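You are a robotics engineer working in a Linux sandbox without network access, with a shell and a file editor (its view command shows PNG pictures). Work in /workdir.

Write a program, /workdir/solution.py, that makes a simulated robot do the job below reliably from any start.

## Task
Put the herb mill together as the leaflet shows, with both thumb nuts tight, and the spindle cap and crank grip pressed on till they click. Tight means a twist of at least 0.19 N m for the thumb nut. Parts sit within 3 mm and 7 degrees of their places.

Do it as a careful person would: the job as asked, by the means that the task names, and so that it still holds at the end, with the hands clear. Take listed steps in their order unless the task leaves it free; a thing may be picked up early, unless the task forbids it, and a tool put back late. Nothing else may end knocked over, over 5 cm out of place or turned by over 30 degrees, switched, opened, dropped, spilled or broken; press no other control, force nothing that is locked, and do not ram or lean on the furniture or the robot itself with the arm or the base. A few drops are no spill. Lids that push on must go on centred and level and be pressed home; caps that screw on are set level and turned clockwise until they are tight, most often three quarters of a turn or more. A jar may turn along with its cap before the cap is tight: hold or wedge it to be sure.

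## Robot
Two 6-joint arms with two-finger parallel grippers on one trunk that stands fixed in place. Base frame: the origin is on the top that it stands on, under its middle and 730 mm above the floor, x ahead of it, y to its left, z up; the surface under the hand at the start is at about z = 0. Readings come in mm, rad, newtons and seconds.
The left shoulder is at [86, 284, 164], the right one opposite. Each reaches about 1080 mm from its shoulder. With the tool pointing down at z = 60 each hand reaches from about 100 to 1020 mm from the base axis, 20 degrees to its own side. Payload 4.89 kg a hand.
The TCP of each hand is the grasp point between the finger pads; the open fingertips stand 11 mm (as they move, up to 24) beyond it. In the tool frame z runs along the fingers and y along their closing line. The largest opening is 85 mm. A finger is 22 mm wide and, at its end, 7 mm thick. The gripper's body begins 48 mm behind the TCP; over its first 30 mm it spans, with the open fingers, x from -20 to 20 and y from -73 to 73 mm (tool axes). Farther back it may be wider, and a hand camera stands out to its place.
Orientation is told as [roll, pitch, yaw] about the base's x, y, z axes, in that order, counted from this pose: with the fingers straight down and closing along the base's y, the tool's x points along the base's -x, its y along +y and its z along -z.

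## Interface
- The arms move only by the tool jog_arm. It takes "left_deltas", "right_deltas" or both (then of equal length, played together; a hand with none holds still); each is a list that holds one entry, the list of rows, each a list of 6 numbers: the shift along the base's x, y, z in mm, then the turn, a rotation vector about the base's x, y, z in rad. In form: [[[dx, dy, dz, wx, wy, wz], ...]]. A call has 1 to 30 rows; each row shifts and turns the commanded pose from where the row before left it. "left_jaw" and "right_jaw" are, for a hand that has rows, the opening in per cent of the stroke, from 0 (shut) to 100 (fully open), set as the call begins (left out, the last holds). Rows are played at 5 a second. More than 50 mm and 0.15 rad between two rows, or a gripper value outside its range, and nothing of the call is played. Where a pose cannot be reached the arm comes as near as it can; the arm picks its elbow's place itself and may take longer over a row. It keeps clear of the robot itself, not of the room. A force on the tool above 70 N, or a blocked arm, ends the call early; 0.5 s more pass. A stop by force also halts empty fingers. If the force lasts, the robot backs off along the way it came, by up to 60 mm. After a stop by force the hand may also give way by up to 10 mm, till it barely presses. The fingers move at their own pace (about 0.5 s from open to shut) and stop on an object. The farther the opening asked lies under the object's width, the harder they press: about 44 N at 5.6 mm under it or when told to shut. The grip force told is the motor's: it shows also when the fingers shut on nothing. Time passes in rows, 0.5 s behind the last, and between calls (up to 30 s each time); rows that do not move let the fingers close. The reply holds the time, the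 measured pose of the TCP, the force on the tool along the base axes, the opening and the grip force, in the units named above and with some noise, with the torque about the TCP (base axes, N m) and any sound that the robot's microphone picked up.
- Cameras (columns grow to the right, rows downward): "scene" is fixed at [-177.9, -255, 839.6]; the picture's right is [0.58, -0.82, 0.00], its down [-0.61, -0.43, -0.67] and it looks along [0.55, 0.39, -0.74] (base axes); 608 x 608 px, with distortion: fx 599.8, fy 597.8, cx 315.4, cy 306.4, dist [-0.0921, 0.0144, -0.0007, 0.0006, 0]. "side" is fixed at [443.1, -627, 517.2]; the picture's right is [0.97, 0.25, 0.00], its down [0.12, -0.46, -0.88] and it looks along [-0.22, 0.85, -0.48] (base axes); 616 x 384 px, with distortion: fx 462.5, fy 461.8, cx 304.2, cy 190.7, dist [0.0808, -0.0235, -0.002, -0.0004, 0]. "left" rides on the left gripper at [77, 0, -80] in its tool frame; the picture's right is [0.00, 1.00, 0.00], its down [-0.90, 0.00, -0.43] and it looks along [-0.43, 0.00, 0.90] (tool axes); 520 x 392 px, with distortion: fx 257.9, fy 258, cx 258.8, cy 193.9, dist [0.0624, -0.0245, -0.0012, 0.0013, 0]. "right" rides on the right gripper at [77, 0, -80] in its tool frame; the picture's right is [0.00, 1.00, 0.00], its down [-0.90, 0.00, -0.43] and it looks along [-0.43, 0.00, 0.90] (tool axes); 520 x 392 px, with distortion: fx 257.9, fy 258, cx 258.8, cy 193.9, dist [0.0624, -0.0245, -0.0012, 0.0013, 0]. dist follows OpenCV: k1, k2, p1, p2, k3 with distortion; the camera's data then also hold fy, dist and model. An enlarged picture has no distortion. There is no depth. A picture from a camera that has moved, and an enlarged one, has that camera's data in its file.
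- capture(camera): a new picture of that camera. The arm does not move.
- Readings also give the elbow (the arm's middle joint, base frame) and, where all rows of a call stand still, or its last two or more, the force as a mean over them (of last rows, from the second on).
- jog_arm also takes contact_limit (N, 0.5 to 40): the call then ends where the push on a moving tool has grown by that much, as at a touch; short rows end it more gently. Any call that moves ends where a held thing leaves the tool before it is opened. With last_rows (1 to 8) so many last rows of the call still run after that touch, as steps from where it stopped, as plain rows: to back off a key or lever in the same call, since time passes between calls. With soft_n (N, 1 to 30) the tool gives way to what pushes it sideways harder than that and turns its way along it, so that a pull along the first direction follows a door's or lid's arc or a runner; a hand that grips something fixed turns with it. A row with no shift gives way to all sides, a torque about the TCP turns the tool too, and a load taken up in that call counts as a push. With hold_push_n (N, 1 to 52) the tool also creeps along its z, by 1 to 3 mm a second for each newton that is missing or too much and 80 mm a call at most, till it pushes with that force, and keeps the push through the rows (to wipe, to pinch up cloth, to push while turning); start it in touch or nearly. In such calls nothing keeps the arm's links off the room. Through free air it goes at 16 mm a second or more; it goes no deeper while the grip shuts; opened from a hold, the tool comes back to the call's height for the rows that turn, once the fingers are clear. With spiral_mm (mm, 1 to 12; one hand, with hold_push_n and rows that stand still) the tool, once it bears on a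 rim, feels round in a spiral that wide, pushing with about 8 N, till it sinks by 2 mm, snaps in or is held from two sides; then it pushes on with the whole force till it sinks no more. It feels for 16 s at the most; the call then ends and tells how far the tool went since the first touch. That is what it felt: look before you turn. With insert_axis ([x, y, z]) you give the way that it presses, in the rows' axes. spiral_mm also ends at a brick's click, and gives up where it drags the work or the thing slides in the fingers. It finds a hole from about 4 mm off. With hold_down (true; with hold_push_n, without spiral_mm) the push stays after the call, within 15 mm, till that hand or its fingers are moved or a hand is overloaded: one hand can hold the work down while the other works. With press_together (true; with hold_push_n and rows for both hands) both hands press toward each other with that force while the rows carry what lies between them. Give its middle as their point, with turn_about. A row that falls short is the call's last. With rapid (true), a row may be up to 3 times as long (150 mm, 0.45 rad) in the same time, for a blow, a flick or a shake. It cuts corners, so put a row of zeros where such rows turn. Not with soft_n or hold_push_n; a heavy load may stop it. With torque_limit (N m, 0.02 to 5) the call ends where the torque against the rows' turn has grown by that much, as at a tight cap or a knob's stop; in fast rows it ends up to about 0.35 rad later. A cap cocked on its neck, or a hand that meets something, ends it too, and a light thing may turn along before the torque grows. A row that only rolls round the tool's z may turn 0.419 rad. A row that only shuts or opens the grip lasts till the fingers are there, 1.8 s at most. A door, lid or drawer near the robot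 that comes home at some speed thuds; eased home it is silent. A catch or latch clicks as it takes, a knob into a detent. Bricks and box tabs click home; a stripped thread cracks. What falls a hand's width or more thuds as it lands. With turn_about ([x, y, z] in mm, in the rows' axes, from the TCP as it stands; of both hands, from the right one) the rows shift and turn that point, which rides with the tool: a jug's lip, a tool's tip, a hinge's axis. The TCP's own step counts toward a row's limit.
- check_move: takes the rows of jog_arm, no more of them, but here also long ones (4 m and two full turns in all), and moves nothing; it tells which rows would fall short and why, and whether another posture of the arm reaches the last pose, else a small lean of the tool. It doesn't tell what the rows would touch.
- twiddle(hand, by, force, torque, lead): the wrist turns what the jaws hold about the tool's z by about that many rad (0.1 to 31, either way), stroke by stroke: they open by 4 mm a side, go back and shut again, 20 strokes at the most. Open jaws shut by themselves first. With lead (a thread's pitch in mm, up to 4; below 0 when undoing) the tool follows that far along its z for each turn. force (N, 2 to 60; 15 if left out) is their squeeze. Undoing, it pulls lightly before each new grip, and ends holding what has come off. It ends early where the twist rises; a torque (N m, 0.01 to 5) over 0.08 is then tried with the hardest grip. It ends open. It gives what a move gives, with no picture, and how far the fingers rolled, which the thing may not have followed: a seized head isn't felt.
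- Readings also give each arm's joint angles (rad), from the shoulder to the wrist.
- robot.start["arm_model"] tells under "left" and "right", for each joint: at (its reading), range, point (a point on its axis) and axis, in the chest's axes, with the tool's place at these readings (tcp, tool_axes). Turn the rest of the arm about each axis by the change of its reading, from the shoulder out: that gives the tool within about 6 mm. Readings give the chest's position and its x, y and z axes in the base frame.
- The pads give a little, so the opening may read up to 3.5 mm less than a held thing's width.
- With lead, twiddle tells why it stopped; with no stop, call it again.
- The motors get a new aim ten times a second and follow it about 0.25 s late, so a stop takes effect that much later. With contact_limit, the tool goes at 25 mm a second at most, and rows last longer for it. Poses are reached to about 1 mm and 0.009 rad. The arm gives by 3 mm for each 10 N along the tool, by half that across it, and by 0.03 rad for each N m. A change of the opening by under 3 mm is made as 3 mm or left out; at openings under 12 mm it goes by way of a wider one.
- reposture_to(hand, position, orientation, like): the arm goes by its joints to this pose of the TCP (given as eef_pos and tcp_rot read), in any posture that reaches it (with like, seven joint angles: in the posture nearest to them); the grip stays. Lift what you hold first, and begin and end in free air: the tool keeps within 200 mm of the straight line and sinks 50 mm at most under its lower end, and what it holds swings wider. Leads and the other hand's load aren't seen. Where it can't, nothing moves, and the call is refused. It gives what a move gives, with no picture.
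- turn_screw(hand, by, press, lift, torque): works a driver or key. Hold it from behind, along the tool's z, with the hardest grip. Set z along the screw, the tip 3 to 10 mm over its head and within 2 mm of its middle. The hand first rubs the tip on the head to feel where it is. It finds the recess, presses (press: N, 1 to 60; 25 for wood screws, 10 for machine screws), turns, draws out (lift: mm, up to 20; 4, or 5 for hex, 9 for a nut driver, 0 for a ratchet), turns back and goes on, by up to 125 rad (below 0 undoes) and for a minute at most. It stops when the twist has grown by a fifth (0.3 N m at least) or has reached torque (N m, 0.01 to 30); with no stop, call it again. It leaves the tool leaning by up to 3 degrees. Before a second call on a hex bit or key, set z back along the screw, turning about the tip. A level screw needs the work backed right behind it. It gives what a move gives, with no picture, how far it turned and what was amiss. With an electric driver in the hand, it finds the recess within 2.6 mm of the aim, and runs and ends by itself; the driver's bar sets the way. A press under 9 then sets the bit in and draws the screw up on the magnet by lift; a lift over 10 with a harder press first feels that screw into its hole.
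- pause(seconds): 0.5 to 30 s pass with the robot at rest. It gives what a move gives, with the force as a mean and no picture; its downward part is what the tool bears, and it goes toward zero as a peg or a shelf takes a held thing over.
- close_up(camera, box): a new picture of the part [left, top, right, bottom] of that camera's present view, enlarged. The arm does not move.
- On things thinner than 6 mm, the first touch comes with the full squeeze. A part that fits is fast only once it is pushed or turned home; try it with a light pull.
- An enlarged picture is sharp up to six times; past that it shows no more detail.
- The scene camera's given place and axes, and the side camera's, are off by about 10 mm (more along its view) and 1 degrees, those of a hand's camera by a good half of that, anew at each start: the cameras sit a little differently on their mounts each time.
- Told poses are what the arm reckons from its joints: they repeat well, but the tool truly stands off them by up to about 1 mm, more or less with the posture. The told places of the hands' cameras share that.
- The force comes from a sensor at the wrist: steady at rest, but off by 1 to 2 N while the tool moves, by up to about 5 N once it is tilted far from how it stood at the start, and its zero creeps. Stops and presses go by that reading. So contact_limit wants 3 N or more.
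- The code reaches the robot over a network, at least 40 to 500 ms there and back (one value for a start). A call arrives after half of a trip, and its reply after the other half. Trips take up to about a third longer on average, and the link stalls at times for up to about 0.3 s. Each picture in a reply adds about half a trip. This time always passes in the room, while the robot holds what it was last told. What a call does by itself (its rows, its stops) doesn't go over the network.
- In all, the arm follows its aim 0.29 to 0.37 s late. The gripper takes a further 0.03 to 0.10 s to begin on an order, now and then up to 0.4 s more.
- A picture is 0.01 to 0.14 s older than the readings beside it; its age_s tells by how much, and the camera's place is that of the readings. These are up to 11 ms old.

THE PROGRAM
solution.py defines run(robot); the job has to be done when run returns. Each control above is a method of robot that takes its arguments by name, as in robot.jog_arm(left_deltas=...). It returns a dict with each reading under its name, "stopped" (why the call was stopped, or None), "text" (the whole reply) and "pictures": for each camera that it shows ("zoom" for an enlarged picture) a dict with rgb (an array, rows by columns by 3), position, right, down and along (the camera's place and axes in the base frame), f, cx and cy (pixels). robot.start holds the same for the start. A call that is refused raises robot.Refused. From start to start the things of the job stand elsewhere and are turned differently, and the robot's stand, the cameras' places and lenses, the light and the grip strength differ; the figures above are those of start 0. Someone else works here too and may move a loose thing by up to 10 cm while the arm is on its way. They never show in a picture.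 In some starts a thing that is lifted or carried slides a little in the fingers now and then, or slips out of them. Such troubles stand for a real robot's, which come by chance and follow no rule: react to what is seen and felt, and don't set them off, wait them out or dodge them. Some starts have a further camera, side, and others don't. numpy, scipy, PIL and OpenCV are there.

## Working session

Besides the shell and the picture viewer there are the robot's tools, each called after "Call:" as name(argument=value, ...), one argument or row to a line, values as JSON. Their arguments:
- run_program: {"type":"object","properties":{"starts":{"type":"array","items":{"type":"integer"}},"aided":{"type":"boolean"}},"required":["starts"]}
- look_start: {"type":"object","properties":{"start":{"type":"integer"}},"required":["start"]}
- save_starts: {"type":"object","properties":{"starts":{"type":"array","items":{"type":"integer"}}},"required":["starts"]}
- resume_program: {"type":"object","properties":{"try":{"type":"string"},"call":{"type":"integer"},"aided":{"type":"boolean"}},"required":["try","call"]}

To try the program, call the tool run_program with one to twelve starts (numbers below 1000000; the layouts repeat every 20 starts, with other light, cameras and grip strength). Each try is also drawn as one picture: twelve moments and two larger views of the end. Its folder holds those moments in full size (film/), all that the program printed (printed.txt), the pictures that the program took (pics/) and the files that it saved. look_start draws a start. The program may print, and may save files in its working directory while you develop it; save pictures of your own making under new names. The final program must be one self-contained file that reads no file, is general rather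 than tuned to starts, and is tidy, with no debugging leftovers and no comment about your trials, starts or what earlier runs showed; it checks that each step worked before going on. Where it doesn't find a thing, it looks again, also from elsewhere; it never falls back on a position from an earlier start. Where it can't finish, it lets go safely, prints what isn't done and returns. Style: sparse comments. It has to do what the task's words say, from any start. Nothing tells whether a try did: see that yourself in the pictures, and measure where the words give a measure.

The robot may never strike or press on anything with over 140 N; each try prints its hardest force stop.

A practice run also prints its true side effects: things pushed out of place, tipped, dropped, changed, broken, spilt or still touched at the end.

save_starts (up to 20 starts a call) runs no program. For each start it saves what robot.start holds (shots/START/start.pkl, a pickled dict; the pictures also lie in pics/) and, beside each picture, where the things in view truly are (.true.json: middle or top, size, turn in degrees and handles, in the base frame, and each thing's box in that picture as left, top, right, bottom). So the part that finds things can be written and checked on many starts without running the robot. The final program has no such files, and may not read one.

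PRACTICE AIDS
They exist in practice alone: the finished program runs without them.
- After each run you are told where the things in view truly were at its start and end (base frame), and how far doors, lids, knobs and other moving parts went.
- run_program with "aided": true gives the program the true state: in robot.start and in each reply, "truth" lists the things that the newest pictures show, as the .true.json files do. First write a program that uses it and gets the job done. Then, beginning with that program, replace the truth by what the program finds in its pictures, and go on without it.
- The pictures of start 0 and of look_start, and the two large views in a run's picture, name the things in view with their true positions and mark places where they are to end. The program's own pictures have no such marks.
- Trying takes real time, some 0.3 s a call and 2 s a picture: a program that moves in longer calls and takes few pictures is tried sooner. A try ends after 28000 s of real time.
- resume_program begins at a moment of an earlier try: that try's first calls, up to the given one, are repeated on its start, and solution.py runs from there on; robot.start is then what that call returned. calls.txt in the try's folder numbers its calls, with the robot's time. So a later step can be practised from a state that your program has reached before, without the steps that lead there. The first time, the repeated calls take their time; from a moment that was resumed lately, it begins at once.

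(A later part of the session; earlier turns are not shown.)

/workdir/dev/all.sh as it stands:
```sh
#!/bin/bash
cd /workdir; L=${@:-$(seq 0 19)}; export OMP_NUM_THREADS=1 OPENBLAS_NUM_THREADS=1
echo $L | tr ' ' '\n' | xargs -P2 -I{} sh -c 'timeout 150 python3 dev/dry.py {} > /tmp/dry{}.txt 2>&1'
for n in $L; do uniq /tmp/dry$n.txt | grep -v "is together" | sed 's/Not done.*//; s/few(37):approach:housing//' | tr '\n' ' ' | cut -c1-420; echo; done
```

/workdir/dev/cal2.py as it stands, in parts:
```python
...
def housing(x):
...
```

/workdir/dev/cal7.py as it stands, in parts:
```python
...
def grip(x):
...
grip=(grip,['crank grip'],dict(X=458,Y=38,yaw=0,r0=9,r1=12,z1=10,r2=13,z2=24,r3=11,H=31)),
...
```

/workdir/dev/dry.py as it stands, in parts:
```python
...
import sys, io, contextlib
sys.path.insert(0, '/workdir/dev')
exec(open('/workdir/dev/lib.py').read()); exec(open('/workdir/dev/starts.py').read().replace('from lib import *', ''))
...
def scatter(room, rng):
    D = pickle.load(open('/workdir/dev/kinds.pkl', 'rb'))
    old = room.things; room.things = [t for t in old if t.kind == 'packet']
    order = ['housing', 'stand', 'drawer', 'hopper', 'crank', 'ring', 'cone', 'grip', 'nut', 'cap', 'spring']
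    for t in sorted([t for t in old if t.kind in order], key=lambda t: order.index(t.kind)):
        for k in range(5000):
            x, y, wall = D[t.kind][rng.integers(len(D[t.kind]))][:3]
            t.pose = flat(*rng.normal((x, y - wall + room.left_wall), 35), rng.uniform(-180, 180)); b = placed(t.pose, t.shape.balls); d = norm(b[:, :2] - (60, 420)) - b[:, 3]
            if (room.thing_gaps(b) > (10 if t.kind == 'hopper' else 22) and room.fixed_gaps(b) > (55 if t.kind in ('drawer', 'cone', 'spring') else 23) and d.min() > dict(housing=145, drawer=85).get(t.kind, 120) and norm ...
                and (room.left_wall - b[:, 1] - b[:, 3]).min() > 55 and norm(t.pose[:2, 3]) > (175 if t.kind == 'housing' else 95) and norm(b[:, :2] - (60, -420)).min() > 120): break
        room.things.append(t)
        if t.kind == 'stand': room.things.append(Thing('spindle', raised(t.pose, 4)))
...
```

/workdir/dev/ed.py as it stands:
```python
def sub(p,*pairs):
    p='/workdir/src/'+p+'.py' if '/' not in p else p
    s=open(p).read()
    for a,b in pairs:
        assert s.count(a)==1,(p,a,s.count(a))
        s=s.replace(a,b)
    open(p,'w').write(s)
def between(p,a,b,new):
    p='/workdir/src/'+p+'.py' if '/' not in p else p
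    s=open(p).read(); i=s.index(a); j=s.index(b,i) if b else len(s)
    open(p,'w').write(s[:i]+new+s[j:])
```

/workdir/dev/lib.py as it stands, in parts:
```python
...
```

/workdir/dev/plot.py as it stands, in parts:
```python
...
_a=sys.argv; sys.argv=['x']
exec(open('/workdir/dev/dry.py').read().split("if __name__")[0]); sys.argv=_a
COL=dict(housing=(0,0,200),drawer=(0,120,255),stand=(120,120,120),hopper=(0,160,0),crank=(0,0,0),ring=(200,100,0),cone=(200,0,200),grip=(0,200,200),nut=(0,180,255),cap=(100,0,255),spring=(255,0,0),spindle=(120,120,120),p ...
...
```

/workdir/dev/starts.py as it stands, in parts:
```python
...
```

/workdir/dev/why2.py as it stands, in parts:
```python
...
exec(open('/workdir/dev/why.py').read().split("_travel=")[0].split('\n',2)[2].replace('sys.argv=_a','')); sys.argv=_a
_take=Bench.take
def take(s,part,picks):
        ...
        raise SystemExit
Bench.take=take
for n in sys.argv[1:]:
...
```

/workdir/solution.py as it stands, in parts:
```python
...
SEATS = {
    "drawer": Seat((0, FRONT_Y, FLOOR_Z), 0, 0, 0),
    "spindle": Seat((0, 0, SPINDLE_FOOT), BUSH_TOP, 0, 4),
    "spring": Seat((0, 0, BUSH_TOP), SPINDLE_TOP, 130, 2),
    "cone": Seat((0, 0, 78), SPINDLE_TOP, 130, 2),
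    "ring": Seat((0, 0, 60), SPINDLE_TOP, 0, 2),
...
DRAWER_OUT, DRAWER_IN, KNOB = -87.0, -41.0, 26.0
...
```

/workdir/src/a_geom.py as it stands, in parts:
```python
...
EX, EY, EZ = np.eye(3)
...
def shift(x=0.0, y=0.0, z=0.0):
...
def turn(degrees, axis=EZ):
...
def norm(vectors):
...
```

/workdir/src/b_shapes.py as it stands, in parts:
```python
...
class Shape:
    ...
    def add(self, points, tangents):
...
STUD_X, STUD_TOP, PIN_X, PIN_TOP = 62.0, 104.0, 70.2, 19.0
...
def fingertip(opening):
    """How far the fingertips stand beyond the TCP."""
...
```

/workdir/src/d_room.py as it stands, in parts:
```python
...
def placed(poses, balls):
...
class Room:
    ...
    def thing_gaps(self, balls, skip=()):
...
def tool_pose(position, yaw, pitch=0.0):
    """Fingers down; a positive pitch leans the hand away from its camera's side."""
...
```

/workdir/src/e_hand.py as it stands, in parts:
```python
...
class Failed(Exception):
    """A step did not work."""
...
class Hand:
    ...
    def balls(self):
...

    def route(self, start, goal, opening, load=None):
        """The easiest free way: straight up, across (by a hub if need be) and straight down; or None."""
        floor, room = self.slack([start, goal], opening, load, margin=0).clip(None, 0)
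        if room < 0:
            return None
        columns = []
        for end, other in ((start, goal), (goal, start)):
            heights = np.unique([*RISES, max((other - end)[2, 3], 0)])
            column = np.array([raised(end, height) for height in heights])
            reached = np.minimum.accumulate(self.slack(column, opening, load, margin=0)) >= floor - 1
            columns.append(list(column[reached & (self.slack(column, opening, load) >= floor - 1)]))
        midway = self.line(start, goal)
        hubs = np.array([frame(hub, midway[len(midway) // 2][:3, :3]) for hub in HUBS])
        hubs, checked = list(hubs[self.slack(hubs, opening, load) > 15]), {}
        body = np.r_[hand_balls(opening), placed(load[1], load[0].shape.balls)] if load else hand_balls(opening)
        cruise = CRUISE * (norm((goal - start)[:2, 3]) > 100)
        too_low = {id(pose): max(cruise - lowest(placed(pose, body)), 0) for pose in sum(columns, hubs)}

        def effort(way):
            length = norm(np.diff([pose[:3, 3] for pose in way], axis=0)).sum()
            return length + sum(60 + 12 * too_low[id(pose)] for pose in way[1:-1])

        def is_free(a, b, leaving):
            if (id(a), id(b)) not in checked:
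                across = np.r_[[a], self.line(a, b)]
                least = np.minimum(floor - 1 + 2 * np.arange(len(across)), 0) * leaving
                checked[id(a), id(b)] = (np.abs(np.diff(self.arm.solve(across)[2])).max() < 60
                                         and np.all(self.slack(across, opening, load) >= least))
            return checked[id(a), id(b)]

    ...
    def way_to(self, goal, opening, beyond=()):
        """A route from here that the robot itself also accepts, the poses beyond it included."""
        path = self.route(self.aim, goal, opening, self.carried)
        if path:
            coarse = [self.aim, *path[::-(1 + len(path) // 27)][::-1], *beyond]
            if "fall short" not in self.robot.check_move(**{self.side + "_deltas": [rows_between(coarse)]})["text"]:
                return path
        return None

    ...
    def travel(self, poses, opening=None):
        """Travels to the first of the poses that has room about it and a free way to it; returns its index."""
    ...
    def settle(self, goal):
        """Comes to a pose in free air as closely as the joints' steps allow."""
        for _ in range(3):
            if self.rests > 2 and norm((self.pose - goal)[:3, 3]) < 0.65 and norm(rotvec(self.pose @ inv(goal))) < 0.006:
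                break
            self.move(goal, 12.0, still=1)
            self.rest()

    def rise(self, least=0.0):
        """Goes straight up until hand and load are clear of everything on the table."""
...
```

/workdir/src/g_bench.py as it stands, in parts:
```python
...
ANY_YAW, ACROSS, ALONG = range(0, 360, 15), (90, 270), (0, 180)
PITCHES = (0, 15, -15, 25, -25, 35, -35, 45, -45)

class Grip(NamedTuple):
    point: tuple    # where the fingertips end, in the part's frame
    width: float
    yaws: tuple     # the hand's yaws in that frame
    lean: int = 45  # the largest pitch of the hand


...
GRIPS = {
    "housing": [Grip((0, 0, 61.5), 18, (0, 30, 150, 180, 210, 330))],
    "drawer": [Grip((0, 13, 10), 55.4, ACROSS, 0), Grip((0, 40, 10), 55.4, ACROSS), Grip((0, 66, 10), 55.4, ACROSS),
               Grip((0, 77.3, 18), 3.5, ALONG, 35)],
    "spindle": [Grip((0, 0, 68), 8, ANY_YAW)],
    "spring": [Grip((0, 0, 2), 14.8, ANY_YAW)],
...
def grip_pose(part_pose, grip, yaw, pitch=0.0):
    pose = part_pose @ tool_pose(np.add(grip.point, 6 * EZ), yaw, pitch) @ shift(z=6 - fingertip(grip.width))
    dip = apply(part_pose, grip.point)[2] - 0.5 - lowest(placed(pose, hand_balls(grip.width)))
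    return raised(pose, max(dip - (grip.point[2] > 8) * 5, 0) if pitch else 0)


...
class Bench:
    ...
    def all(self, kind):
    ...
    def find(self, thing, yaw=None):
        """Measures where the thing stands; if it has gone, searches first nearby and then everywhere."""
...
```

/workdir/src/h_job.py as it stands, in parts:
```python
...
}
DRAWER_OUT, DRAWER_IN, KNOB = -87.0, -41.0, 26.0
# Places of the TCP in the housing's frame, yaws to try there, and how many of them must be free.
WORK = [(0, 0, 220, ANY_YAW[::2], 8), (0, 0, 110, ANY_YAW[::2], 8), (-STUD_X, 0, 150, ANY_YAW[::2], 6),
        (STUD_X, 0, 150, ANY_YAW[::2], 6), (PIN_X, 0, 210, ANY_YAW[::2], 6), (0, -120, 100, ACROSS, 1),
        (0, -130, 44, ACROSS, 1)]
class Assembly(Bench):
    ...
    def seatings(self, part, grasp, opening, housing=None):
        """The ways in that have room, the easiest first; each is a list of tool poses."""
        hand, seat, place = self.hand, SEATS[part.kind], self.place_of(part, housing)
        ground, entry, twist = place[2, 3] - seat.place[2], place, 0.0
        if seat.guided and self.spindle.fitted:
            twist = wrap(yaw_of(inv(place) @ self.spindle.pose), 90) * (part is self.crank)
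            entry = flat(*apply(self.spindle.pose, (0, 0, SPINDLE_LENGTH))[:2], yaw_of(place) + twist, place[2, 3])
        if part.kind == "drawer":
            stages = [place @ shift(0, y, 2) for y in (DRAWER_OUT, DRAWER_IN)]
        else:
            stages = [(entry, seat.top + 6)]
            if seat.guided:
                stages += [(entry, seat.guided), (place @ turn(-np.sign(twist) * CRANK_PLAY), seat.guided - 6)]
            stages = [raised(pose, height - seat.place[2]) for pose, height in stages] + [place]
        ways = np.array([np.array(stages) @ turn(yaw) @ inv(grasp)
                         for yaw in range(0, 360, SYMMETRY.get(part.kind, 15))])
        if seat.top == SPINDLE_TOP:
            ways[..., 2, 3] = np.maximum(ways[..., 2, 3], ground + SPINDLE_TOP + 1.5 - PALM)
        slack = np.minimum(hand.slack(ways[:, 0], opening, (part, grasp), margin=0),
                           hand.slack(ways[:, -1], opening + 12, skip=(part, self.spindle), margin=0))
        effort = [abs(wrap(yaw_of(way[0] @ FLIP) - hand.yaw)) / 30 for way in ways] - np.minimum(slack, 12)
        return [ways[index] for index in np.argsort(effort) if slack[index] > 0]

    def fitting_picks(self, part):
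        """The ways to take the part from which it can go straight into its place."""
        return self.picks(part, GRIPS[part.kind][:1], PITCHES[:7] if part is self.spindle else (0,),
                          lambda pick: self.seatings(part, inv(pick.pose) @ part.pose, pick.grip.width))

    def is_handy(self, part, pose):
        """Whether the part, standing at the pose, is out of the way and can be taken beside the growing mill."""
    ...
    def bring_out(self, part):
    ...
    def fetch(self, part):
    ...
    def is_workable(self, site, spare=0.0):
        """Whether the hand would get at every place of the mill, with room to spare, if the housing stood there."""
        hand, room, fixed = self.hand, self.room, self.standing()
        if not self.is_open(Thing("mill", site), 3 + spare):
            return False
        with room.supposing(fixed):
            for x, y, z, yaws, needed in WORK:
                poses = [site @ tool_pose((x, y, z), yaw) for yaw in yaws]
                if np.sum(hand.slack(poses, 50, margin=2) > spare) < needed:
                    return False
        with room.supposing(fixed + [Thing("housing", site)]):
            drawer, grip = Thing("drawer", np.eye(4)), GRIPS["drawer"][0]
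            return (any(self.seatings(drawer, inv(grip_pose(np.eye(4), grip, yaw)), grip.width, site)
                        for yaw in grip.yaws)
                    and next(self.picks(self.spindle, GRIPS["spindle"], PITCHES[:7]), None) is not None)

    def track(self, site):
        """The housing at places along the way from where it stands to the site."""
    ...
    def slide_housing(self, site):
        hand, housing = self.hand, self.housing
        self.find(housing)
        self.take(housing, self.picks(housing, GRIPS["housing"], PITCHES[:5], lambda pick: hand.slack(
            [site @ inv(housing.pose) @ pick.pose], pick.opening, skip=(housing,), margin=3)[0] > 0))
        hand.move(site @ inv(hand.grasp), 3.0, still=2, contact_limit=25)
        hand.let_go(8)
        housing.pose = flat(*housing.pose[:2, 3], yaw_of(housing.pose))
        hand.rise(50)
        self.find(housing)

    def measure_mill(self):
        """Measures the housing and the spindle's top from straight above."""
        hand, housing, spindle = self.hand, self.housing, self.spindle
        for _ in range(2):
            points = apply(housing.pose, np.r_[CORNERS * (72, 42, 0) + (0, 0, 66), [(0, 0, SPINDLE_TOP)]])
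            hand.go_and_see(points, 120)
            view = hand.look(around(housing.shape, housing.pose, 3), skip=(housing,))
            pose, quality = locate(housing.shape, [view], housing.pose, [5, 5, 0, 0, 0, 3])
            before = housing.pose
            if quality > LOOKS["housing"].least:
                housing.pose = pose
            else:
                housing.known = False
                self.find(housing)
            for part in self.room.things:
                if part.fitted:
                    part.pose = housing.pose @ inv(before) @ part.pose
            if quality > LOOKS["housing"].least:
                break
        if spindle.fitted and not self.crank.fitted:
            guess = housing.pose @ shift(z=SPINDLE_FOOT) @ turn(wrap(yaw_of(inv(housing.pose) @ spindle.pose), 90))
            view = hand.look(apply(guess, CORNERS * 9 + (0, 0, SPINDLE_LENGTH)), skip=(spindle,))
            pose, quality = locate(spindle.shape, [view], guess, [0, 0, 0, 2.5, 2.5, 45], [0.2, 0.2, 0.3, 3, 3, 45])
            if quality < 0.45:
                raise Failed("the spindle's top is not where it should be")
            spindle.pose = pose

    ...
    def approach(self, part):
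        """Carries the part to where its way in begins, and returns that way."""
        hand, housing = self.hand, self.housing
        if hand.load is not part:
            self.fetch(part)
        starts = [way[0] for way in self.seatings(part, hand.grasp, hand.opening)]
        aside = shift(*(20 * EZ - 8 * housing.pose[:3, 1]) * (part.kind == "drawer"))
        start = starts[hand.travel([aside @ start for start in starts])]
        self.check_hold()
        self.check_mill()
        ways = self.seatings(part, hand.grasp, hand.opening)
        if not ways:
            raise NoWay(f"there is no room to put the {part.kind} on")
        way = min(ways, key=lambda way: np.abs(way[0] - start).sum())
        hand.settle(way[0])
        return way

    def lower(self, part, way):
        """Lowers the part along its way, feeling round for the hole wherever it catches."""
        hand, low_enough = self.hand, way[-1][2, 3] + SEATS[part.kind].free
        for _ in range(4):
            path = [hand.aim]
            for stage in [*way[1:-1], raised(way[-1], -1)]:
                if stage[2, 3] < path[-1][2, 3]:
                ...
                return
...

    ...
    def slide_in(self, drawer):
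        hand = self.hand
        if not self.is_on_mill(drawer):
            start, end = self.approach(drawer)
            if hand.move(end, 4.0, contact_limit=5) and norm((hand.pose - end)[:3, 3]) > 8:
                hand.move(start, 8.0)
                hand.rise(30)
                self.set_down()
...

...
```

```bash
cd /workdir && sed -i 's/_take=Bench.take/_take=Assembly.take/; s/^Bench.take=take/Assembly.take=take/' dev/why2.py; export OMP_NUM_THREADS=1; (timeout 300 python3 dev/why2.py 103 107 110 157 > /tmp/a.txt 2>&1) & (timeout 300 python3 dev/why2.py 112 130 143 >/tmp/b.txt 2>&1); wait; cat /tmp/a.txt /tmp/b.txt | uniq | cut -c1-260
```

```text
--- 103
TAKE drawer [112.92 275.14] 125 0 wall 544.0
  left 39 g3 y180 p55 links39 things53 things59 | 33 g3 y180 p45 things56 wall44 wall33 | 31 g1 y270 p-65 self31 self31 self31 | 30 g2 y90 p55 self30 self30 self30 | 26 g2 y270 p-65 wall26 wall26 wall26
  right -11 g3 y180 p65 links-11 other-0 other2 | -12 g3 y180 p55 other-12 other-12 other-8 | -14 g3 y0 p-55 fixed-1 other-7 other-14 | -17 g3 y0 p-65 other10 other-10 other-17 | -18 g3 y0 p-45 other-5 other-11 other-18
--- 107
TAKE drawer [189.38 419.36] -97 0 wall 544.0
  left 6 g3 y0 p55 lim6 self13 self13 | -4 g0 y270 p-25 wall-4 wall-4 wall-4 | -4 g0 y90 p25 wall-4 wall-4 wall-4 | -5 g1 y270 p-15 lim-5 wall3 wall3 | -5 g1 y90 p15 lim-5 wall3 wall3
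  right 40 g1 y270 p-15 other43 other40 other40 | 37 g2 y270 p-15 things37 lim38 lim37 | 35 g1 y270 p-25 lim42 lim36 lim35 | 34 g0 y270 p-25 other38 other34 other35 | 34 g0 y270 p-35 things36 lim34 lim34
--- 110
TAKE drawer [206.57 372.07] 120 0 wall 544.0
  left 28 g3 y180 p55 base28 base29 base28 | 13 g3 y180 p45 base28 wall20 wall13 | 13 g3 y0 p-45 things16 wall20 wall13 | 10 g3 y0 p-55 things10 base28 base29 | 9 g3 y0 p-65 lim9 lim9 lim9
  right 11 g0 y90 p-25 other15 other11 other11 | 4 g1 y90 p-35 other9 other4 other4 | -3 g2 y90 p-45 other-1 other-3 lim-3 | -9 g0 y90 p-15 other-4 other-9 other-9 | -11 g0 y270 p35 lim-3 lim-10 lim-11
--- 157
TAKE ring [544.34 424.65] -107 0 wall 594.0
  left -4 g0 y345 p0 wall-4 wall-4 wall-4 | -4 g0 y165 p0 wall-4 wall-4 wall-4 | -6 g0 y180 p0 fixed-6 wall-4 wall-4 | -7 g0 y60 p0 fixed-7 fixed-7 fixed-7 | -8 g0 y75 p0 fixed-8 wall-4 wall-4
  right -15 g0 y285 p45 fixed-15 fixed-8 fixed2 | -15 g0 y105 p-45 fixed-15 fixed-8 fixed2 | -15 g0 y285 p35 fixed-15 fixed-10 lim-8 | -15 g0 y105 p-35 fixed-15 fixed-10 lim-8 | -20 g0 y180 p-15 fixed-20 fixed-9 other-9
--- 112
TAKE drawer [ 90.63 249.77] 106 0 wall 544.0
  left 28 g3 y180 p45 fixed28 fixed37 fixed40 | 3 g0 y90 p65 self3 self3 self3 | 1 g1 y90 p65 wall1 wall1 wall1 | -0 g2 y90 p55 wall-0 wall-0 wall-0 | -1 g1 y270 p-65 wall1 wall1 wall-1
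  right 6 g2 y270 p-35 fixed12 fixed7 fixed6 | 1 g1 y270 p-45 fixed1 fixed8 fixed9 | -2 g2 y270 p-25 other3 other-2 other-1 | -6 g0 y270 p-55 fixed-6 other1 other-2 | -8 g1 y270 p-35 other-2 other-8 other-7
--- 130
TAKE drawer [242.33 409.24] -43 0 wall 544.0
  left 7 g3 y0 p45 links7 wall10 wall10 | -2 g3 y180 p-35 wall-2 wall-2 wall-2 | -2 g3 y0 p35 wall-2 wall-2 wall-2 | -3 g3 y0 p55 links-3 things6 things15 | -11 g3 y180 p-45 things-11 wall10 wall10
  right 31 g3 y0 p25 things31 wall31 wall31 | 19 g3 y0 p35 things19 things27 other30 | 18 g3 y180 p-25 things18 things19 things22 | 17 g1 y270 p0 wall19 lim18 lim17 | 17 g1 y90 p0 lim24 lim18 lim17
--- 143
TAKE grip [ 604.08 -145.73] -13 0 wall 544.0
  left 6 g0 y60 p-65 fixed6 fixed6 fixed6 | 1 g0 y240 p65 fixed1 fixed6 fixed6 | -3 g0 y255 p55 fixed-3 fixed-3 fixed-3 | -3 g0 y75 p-55 fixed-3 fixed-3 fixed-3 | -5 g0 y75 p-65 fixed-1 lim-3 lim-5
  right 9 g0 y225 p55 fixed9 fixed9 fixed9 | 9 g0 y45 p-55 fixed9 fixed9 fixed9 | 8 g0 y225 p45 fixed8 fixed8 fixed8 | 8 g0 y45 p-45 fixed8 fixed8 fixed8 | 6 g0 y60 p-65 fixed6 fixed6 fixed6
```

```bash
cd /workdir && python3 - <<'EOF'
import sys; sys.path.insert(0,'/workdir/dev')
from ed import *
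sub('g_bench',('PITCHES = (0, 15, -15, 25, -25, 35, -35, 45, -45)','PITCHES = (0, 8, -8, 15, -15, 25, -25, 35, -35, 45, -45, 55, -55)'),
('''    lean: int = 45  # the largest pitch of the hand
''','''    lean: int = 55  # the largest pitch of the hand
    slide: int = 0  # how far the fingertips go beyond that point as the hand leans, to keep off a side wall
'''),
('(0, 30, 150, 180, 210, 330))]','(0, 30, 150, 180, 210, 330), 25)]'),
('Grip((0, 77.3, 18), 3.5, ALONG, 35)]','Grip((0, 77.3, 18), 3.5, ALONG, slide=11)]'),
('[Grip((0, 0, 68), 8, ANY_YAW)]','[Grip((0, 0, 68), 8, ANY_YAW, 35)]'),
('''    pose = part_pose @ tool_pose(np.add(grip.point, 6 * EZ), yaw, pitch) @ shift(z=6 - fingertip(grip.width))
''','''    point = grip.point + 6 * EZ - grip.slide * np.sin(np.radians(pitch)) * turn(yaw)[:3, 0]
    pose = part_pose @ tool_pose(point, yaw, pitch) @ shift(z=6 - fingertip(grip.width))
'''))
sub('h_job',('PITCHES[:7] if part is self.spindle','PITCHES if part is self.spindle'),('GRIPS["spindle"], PITCHES[:7])','GRIPS["spindle"], PITCHES)'),('GRIPS["housing"], PITCHES[:5],','GRIPS["housing"], PITCHES,'),
('''            stages = [place @ shift(0, y, 2) for y in (DRAWER_OUT, DRAWER_IN)]
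''','''            stages = [place @ shift(0, y, z) for y, z in DRAWER_WAY]
'''),
('DRAWER_OUT, DRAWER_IN, KNOB = -87.0, -41.0, 26.0','DRAWER_WAY, KNOB = [(-95, 22), (-87, 2), (-41, 2)], 26.0'),
('''        hand, housing = self.hand, self.housing
        if hand.load is not part:
            self.fetch(part)
        starts = [way[0] for way in self.seatings(part, hand.grasp, hand.opening)]
        aside = shift(*(20 * EZ - 8 * housing.pose[:3, 1]) * (part.kind == "drawer"))
        start = starts[hand.travel([aside @ start for start in starts])]
''','''        hand = self.hand
        if hand.load is not part:
            self.fetch(part)
        starts = [way[0] for way in self.seatings(part, hand.grasp, hand.opening)]
        start = starts[hand.travel(starts)]
'''),
('''        way = min(ways, key=lambda way: np.abs(way[0] - start).sum())
        hand.settle(way[0])
        return way
''','''        return min(ways, key=lambda way: np.abs(way[0] - start).sum())
'''),
('''        hand, low_enough = self.hand, way[-1][2, 3] + SEATS[part.kind].free
''','''        hand, low_enough = self.hand, way[-1][2, 3] + SEATS[part.kind].free
        hand.settle(way[0])
'''),
('''            start, end = self.approach(drawer)
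''','''            _, start, end = self.approach(drawer)
            hand.settle(start)
'''),
('''        slack = np.minimum(hand.slack(ways[:, 0], opening, (part, grasp), margin=0),''','''        slack = np.minimum(hand.slack(ways[:, 0], opening, (part, grasp), margin=2),'''),
('''(-STUD_X, 0, 150, ANY_YAW[::2], 6),
        (STUD_X, 0, 150, ANY_YAW[::2], 6),''','''(-STUD_X, 0, 175, ANY_YAW[::2], 6),
        (STUD_X, 0, 175, ANY_YAW[::2], 6),'''),
('''                for _ in range(3):
                    if not self.is_handy(part, part.pose):
                        self.find(part)
                        self.bring_out(part)
        if stays:
            return True
''','''                for _ in range(2):
                    if not self.hand.load and not self.is_handy(part, part.pose):
                        self.find(part)
                        with suppress(NoWay):
                            self.bring_out(part)
        if self.hand.load or stays:
            return not self.hand.load
        for thing in self.track(site):
            if self.room.thing_gaps(placed(thing.pose, thing.shape.balls[::5]), (self.housing,)) < 0:
                raise Failed("a part stands in the housing's way")
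'''))
sub('e_hand',('''    def route(self, start, goal, opening, load=None):
        """The easiest free way: straight up, across (by a hub if need be) and straight down; or None."""
''','''    def route(self, goal, opening, margin):
        """The easiest free way: straight up, across (by a hub if need be) and straight down; or None."""
        start, load = self.aim, self.carried
        slack = partial(self.slack, opening=opening, load=load, margin=margin)
'''),
('floor, room = self.slack([start, goal], opening, load, margin=0)','floor, room = slack([start, goal], margin=0)'),
('np.minimum.accumulate(self.slack(column, opening, load, margin=0))','np.minimum.accumulate(slack(column, margin=0))'),
('(self.slack(column, opening, load) >= floor - 1)','(slack(column) >= floor - 1)'),
('hubs[self.slack(hubs, opening, load) > 15]','hubs[slack(hubs) > 15]'),
('np.all(self.slack(across, opening, load) >= least)','np.all(slack(across) >= least)'),
('path = self.route(self.aim, goal, opening, self.carried)','path = self.route(goal, opening, 12) or self.route(goal, opening, 5)'))
sub('/workdir/dev/dry.py',("and norm(b[:, :2] - (60, -420)).min() > 120)","and norm(b[:, :2] - (60, -420)).min() > 120 and t.pose[0, 3] < room.far_wall - 100)"))
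EOF
grep -n "def slack" -A1 src/e_hand.py; dev/all.sh 101 103 107 110 112 113 130 151 157 18 3 24
```

```text
124:    def slack(self, poses, opening, load=None, skip=(), margin=12.0):
125-        """Per pose, the mm to spare over the arm's limits and the margins kept from everything."""
--- 101 The nut took a twist of 0.30 N m.    clock 592 calls 268 cpu 23 site[ 34. -36.   0.] pitch:ring:35 out:ring>470,350 out:crank>200,-10 pitch:drawer:8 out:drawer>320,350 pitch:spring:15 out:spring>470,200 pitch:housing:8 PINCH lean90 head-100 

--- 103 The nut took a twist of 0.30 N m.    clock 644 calls 288 cpu 35 site[ 76. -27.   0.] pitch:ring:15 out:ring>230,-10 out:crank>290,-100 pitch:drawer:45 out:drawer>350,380 pitch:cone:25 out:cone>410,-70 out:cap>350,-70 pitch:spring:45 slow:take:spring:8 out:spring>410,-130 slow:bring_out:spring:10 pitch:housing:8 PINCH lean90 head-100 

--- 107 Trying again: the drawer has shifted in the fingers Stopped while making room: the drawer has shifted in the fingers.     clock 561 calls 250 cpu 38 site[  -2. -109.    0.] out:ring>320,320 out:nut>470,170 pitch:cone:8 out:cone>260,-130 out:cap>260,-40 pitch:spring:35 out:spring>470,50 pitch:grip:35 out:grip>500,-130 pitch:housing:15 pitch:drawer:55 pitch:drawer:55 pitch:drawer:55 pitch:drawer:55 pitch:drawer

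--- 110 The nut took a twist of 0.30 N m.    clock 526 calls 240 cpu 19 pitch:ring:15 out:ring>290,320 pitch:drawer:55 out:drawer>290,-130 pitch:spring:8 out:spring>350,-10 PINCH lean90 head-80 

--- 112 The nut took a twist of 0.30 N m.    clock 588 calls 267 cpu 26 site[-89.  70.   0.] out:hopper>440,-130 pitch:ring:35 out:ring>200,-130 pitch:drawer:45 out:drawer>500,290 pitch:nut:15 out:nut>470,-10 pitch:housing:8 PINCH lean90 head40 

--- 113 The nut took a twist of 0.30 N m.    clock 591 calls 275 cpu 27 site[24.  2. -0.] pitch:drawer:15 out:drawer>230,-10 out:nut>350,260 pitch:cone:35 out:cone>290,290 pitch:cap:45 out:cap>200,110 pitch:spring:15 out:spring>470,350 PINCH lean90 head-80 

--- 130 The nut took a twist of 0.30 N m.    clock 576 calls 263 cpu 23 out:hopper>290,230 pitch:drawer:45 out:drawer>410,230 pitch:cone:25 out:cone>470,350 pitch:spring:25 out:spring>230,-10 pitch:grip:35 out:grip>410,-100 PINCH lean90 head-70 

--- 151 The nut took a twist of 0.30 N m.    clock 545 calls 246 cpu 19 pitch:drawer:35 out:drawer>260,200 pitch:nut:35 out:nut>380,200 pitch:nut:25 out:nut>230,-100 NOPINCH 

--- 157 Trying again: there is no way to grip the ring Stopped while fitting the ring: there is no way to grip the ring.     clock 274 calls 132 cpu 17 pitch:drawer:35 out:drawer>320,290 pitch:cone:25 out:cone>320,380 pitch:spring:8 out:spring>200,200 

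--- 18 The nut took a twist of 0.30 N m. The left hand could not be parked: the left hand has no free way    clock 622 calls 277 cpu 31 site[ 4. 11.  0.] out:ring>350,200 pitch:drawer:8 out:drawer>290,-70 out:nut>200,-100 out:cone>470,110 pitch:spring:8 out:spring>260,110 pitch:spindle:8 PINCH lean90 head-40 

--- 3 Trying again: it did not check out Trying again: the left hand has no free way Stopped while making room: the left hand has no free way.  The left hand could not be parked: the left hand has no free way    clock 132 calls 60 cpu 13 site[ 84. 140.   0.] pitch:drawer:35 out:drawer>200,-100 out:nut>320,290 pitch:nut:25 out:nut>320,380 pitch:cone:55 

--- 24 The nut took a twist of 0.30 N m.    clock 641 calls 271 cpu 26 out:hopper>230,20 pitch:ring:8 out:ring>290,320 pitch:crank:15 out:crank>200,200 pitch:cone:15 out:cone>380,320 out:cap>350,20 PINCH lean90 head-100 
```

```bash
cd /workdir; wc -l src/*; ls dev runs | head -120
```

```text
   80 src/a_geom.py
  236 src/b_shapes.py
  163 src/c_vision.py
  132 src/d_room.py
  287 src/e_hand.py
   98 src/f_survey.py
  258 src/g_bench.py
  504 src/h_job.py
 1758 total
dev:
all.sh
cal1.py
cal2.py
cal3.py
cal4.py
cal5.py
cal6.py
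cal7.py
cam4.pkl
det.py
dry.py
e1.py
e2.py
e3.py
e4.py
e5.py
e6.py
e7.py
e8.py
e9.py
ed.py
f.sh
fake.py
fits.py
harness.py
kinds.pkl
l2.sh
leaf.py
lg.sh
lib.py
log.py
mk.sh
mont.py
ov.py
plot.py
rnd.sh
room.py
room38.py
s1.py
sheet.py
shots.py
starts.py
t1.py
t2.py
t3.py
vis0.py
why.py
why2.py
x1.pkl
x2.pkl
x3.pkl
xl2.py
xlib.py

runs:
002_start0
003_start2
004_start2
005_start16
006_start16
007_start16
008_start36
009_start36
010_start36
011_start36
012_start36
013_start36
014_start3
015_start0
015_start1
015_start13
015_start15
015_start16
015_start18
015_start4
015_start9
016_start2
017_start2
018_start6
019_start6
020_start6
021_start6
022_start6
023_start6
024_start6
025_start6
026_start6
027_start6
028_start0
028_start6
029_start13
029_start20
029_start3
029_start4
030_start1
030_start10
030_start2
030_start23
030_start33
030_start5
030_start7
030_start8
031_start11
031_start12
031_start14
031_start17
031_start19
031_start21
031_start22
031_start29
031_start35
031_start38
031_start53
031_start56
```

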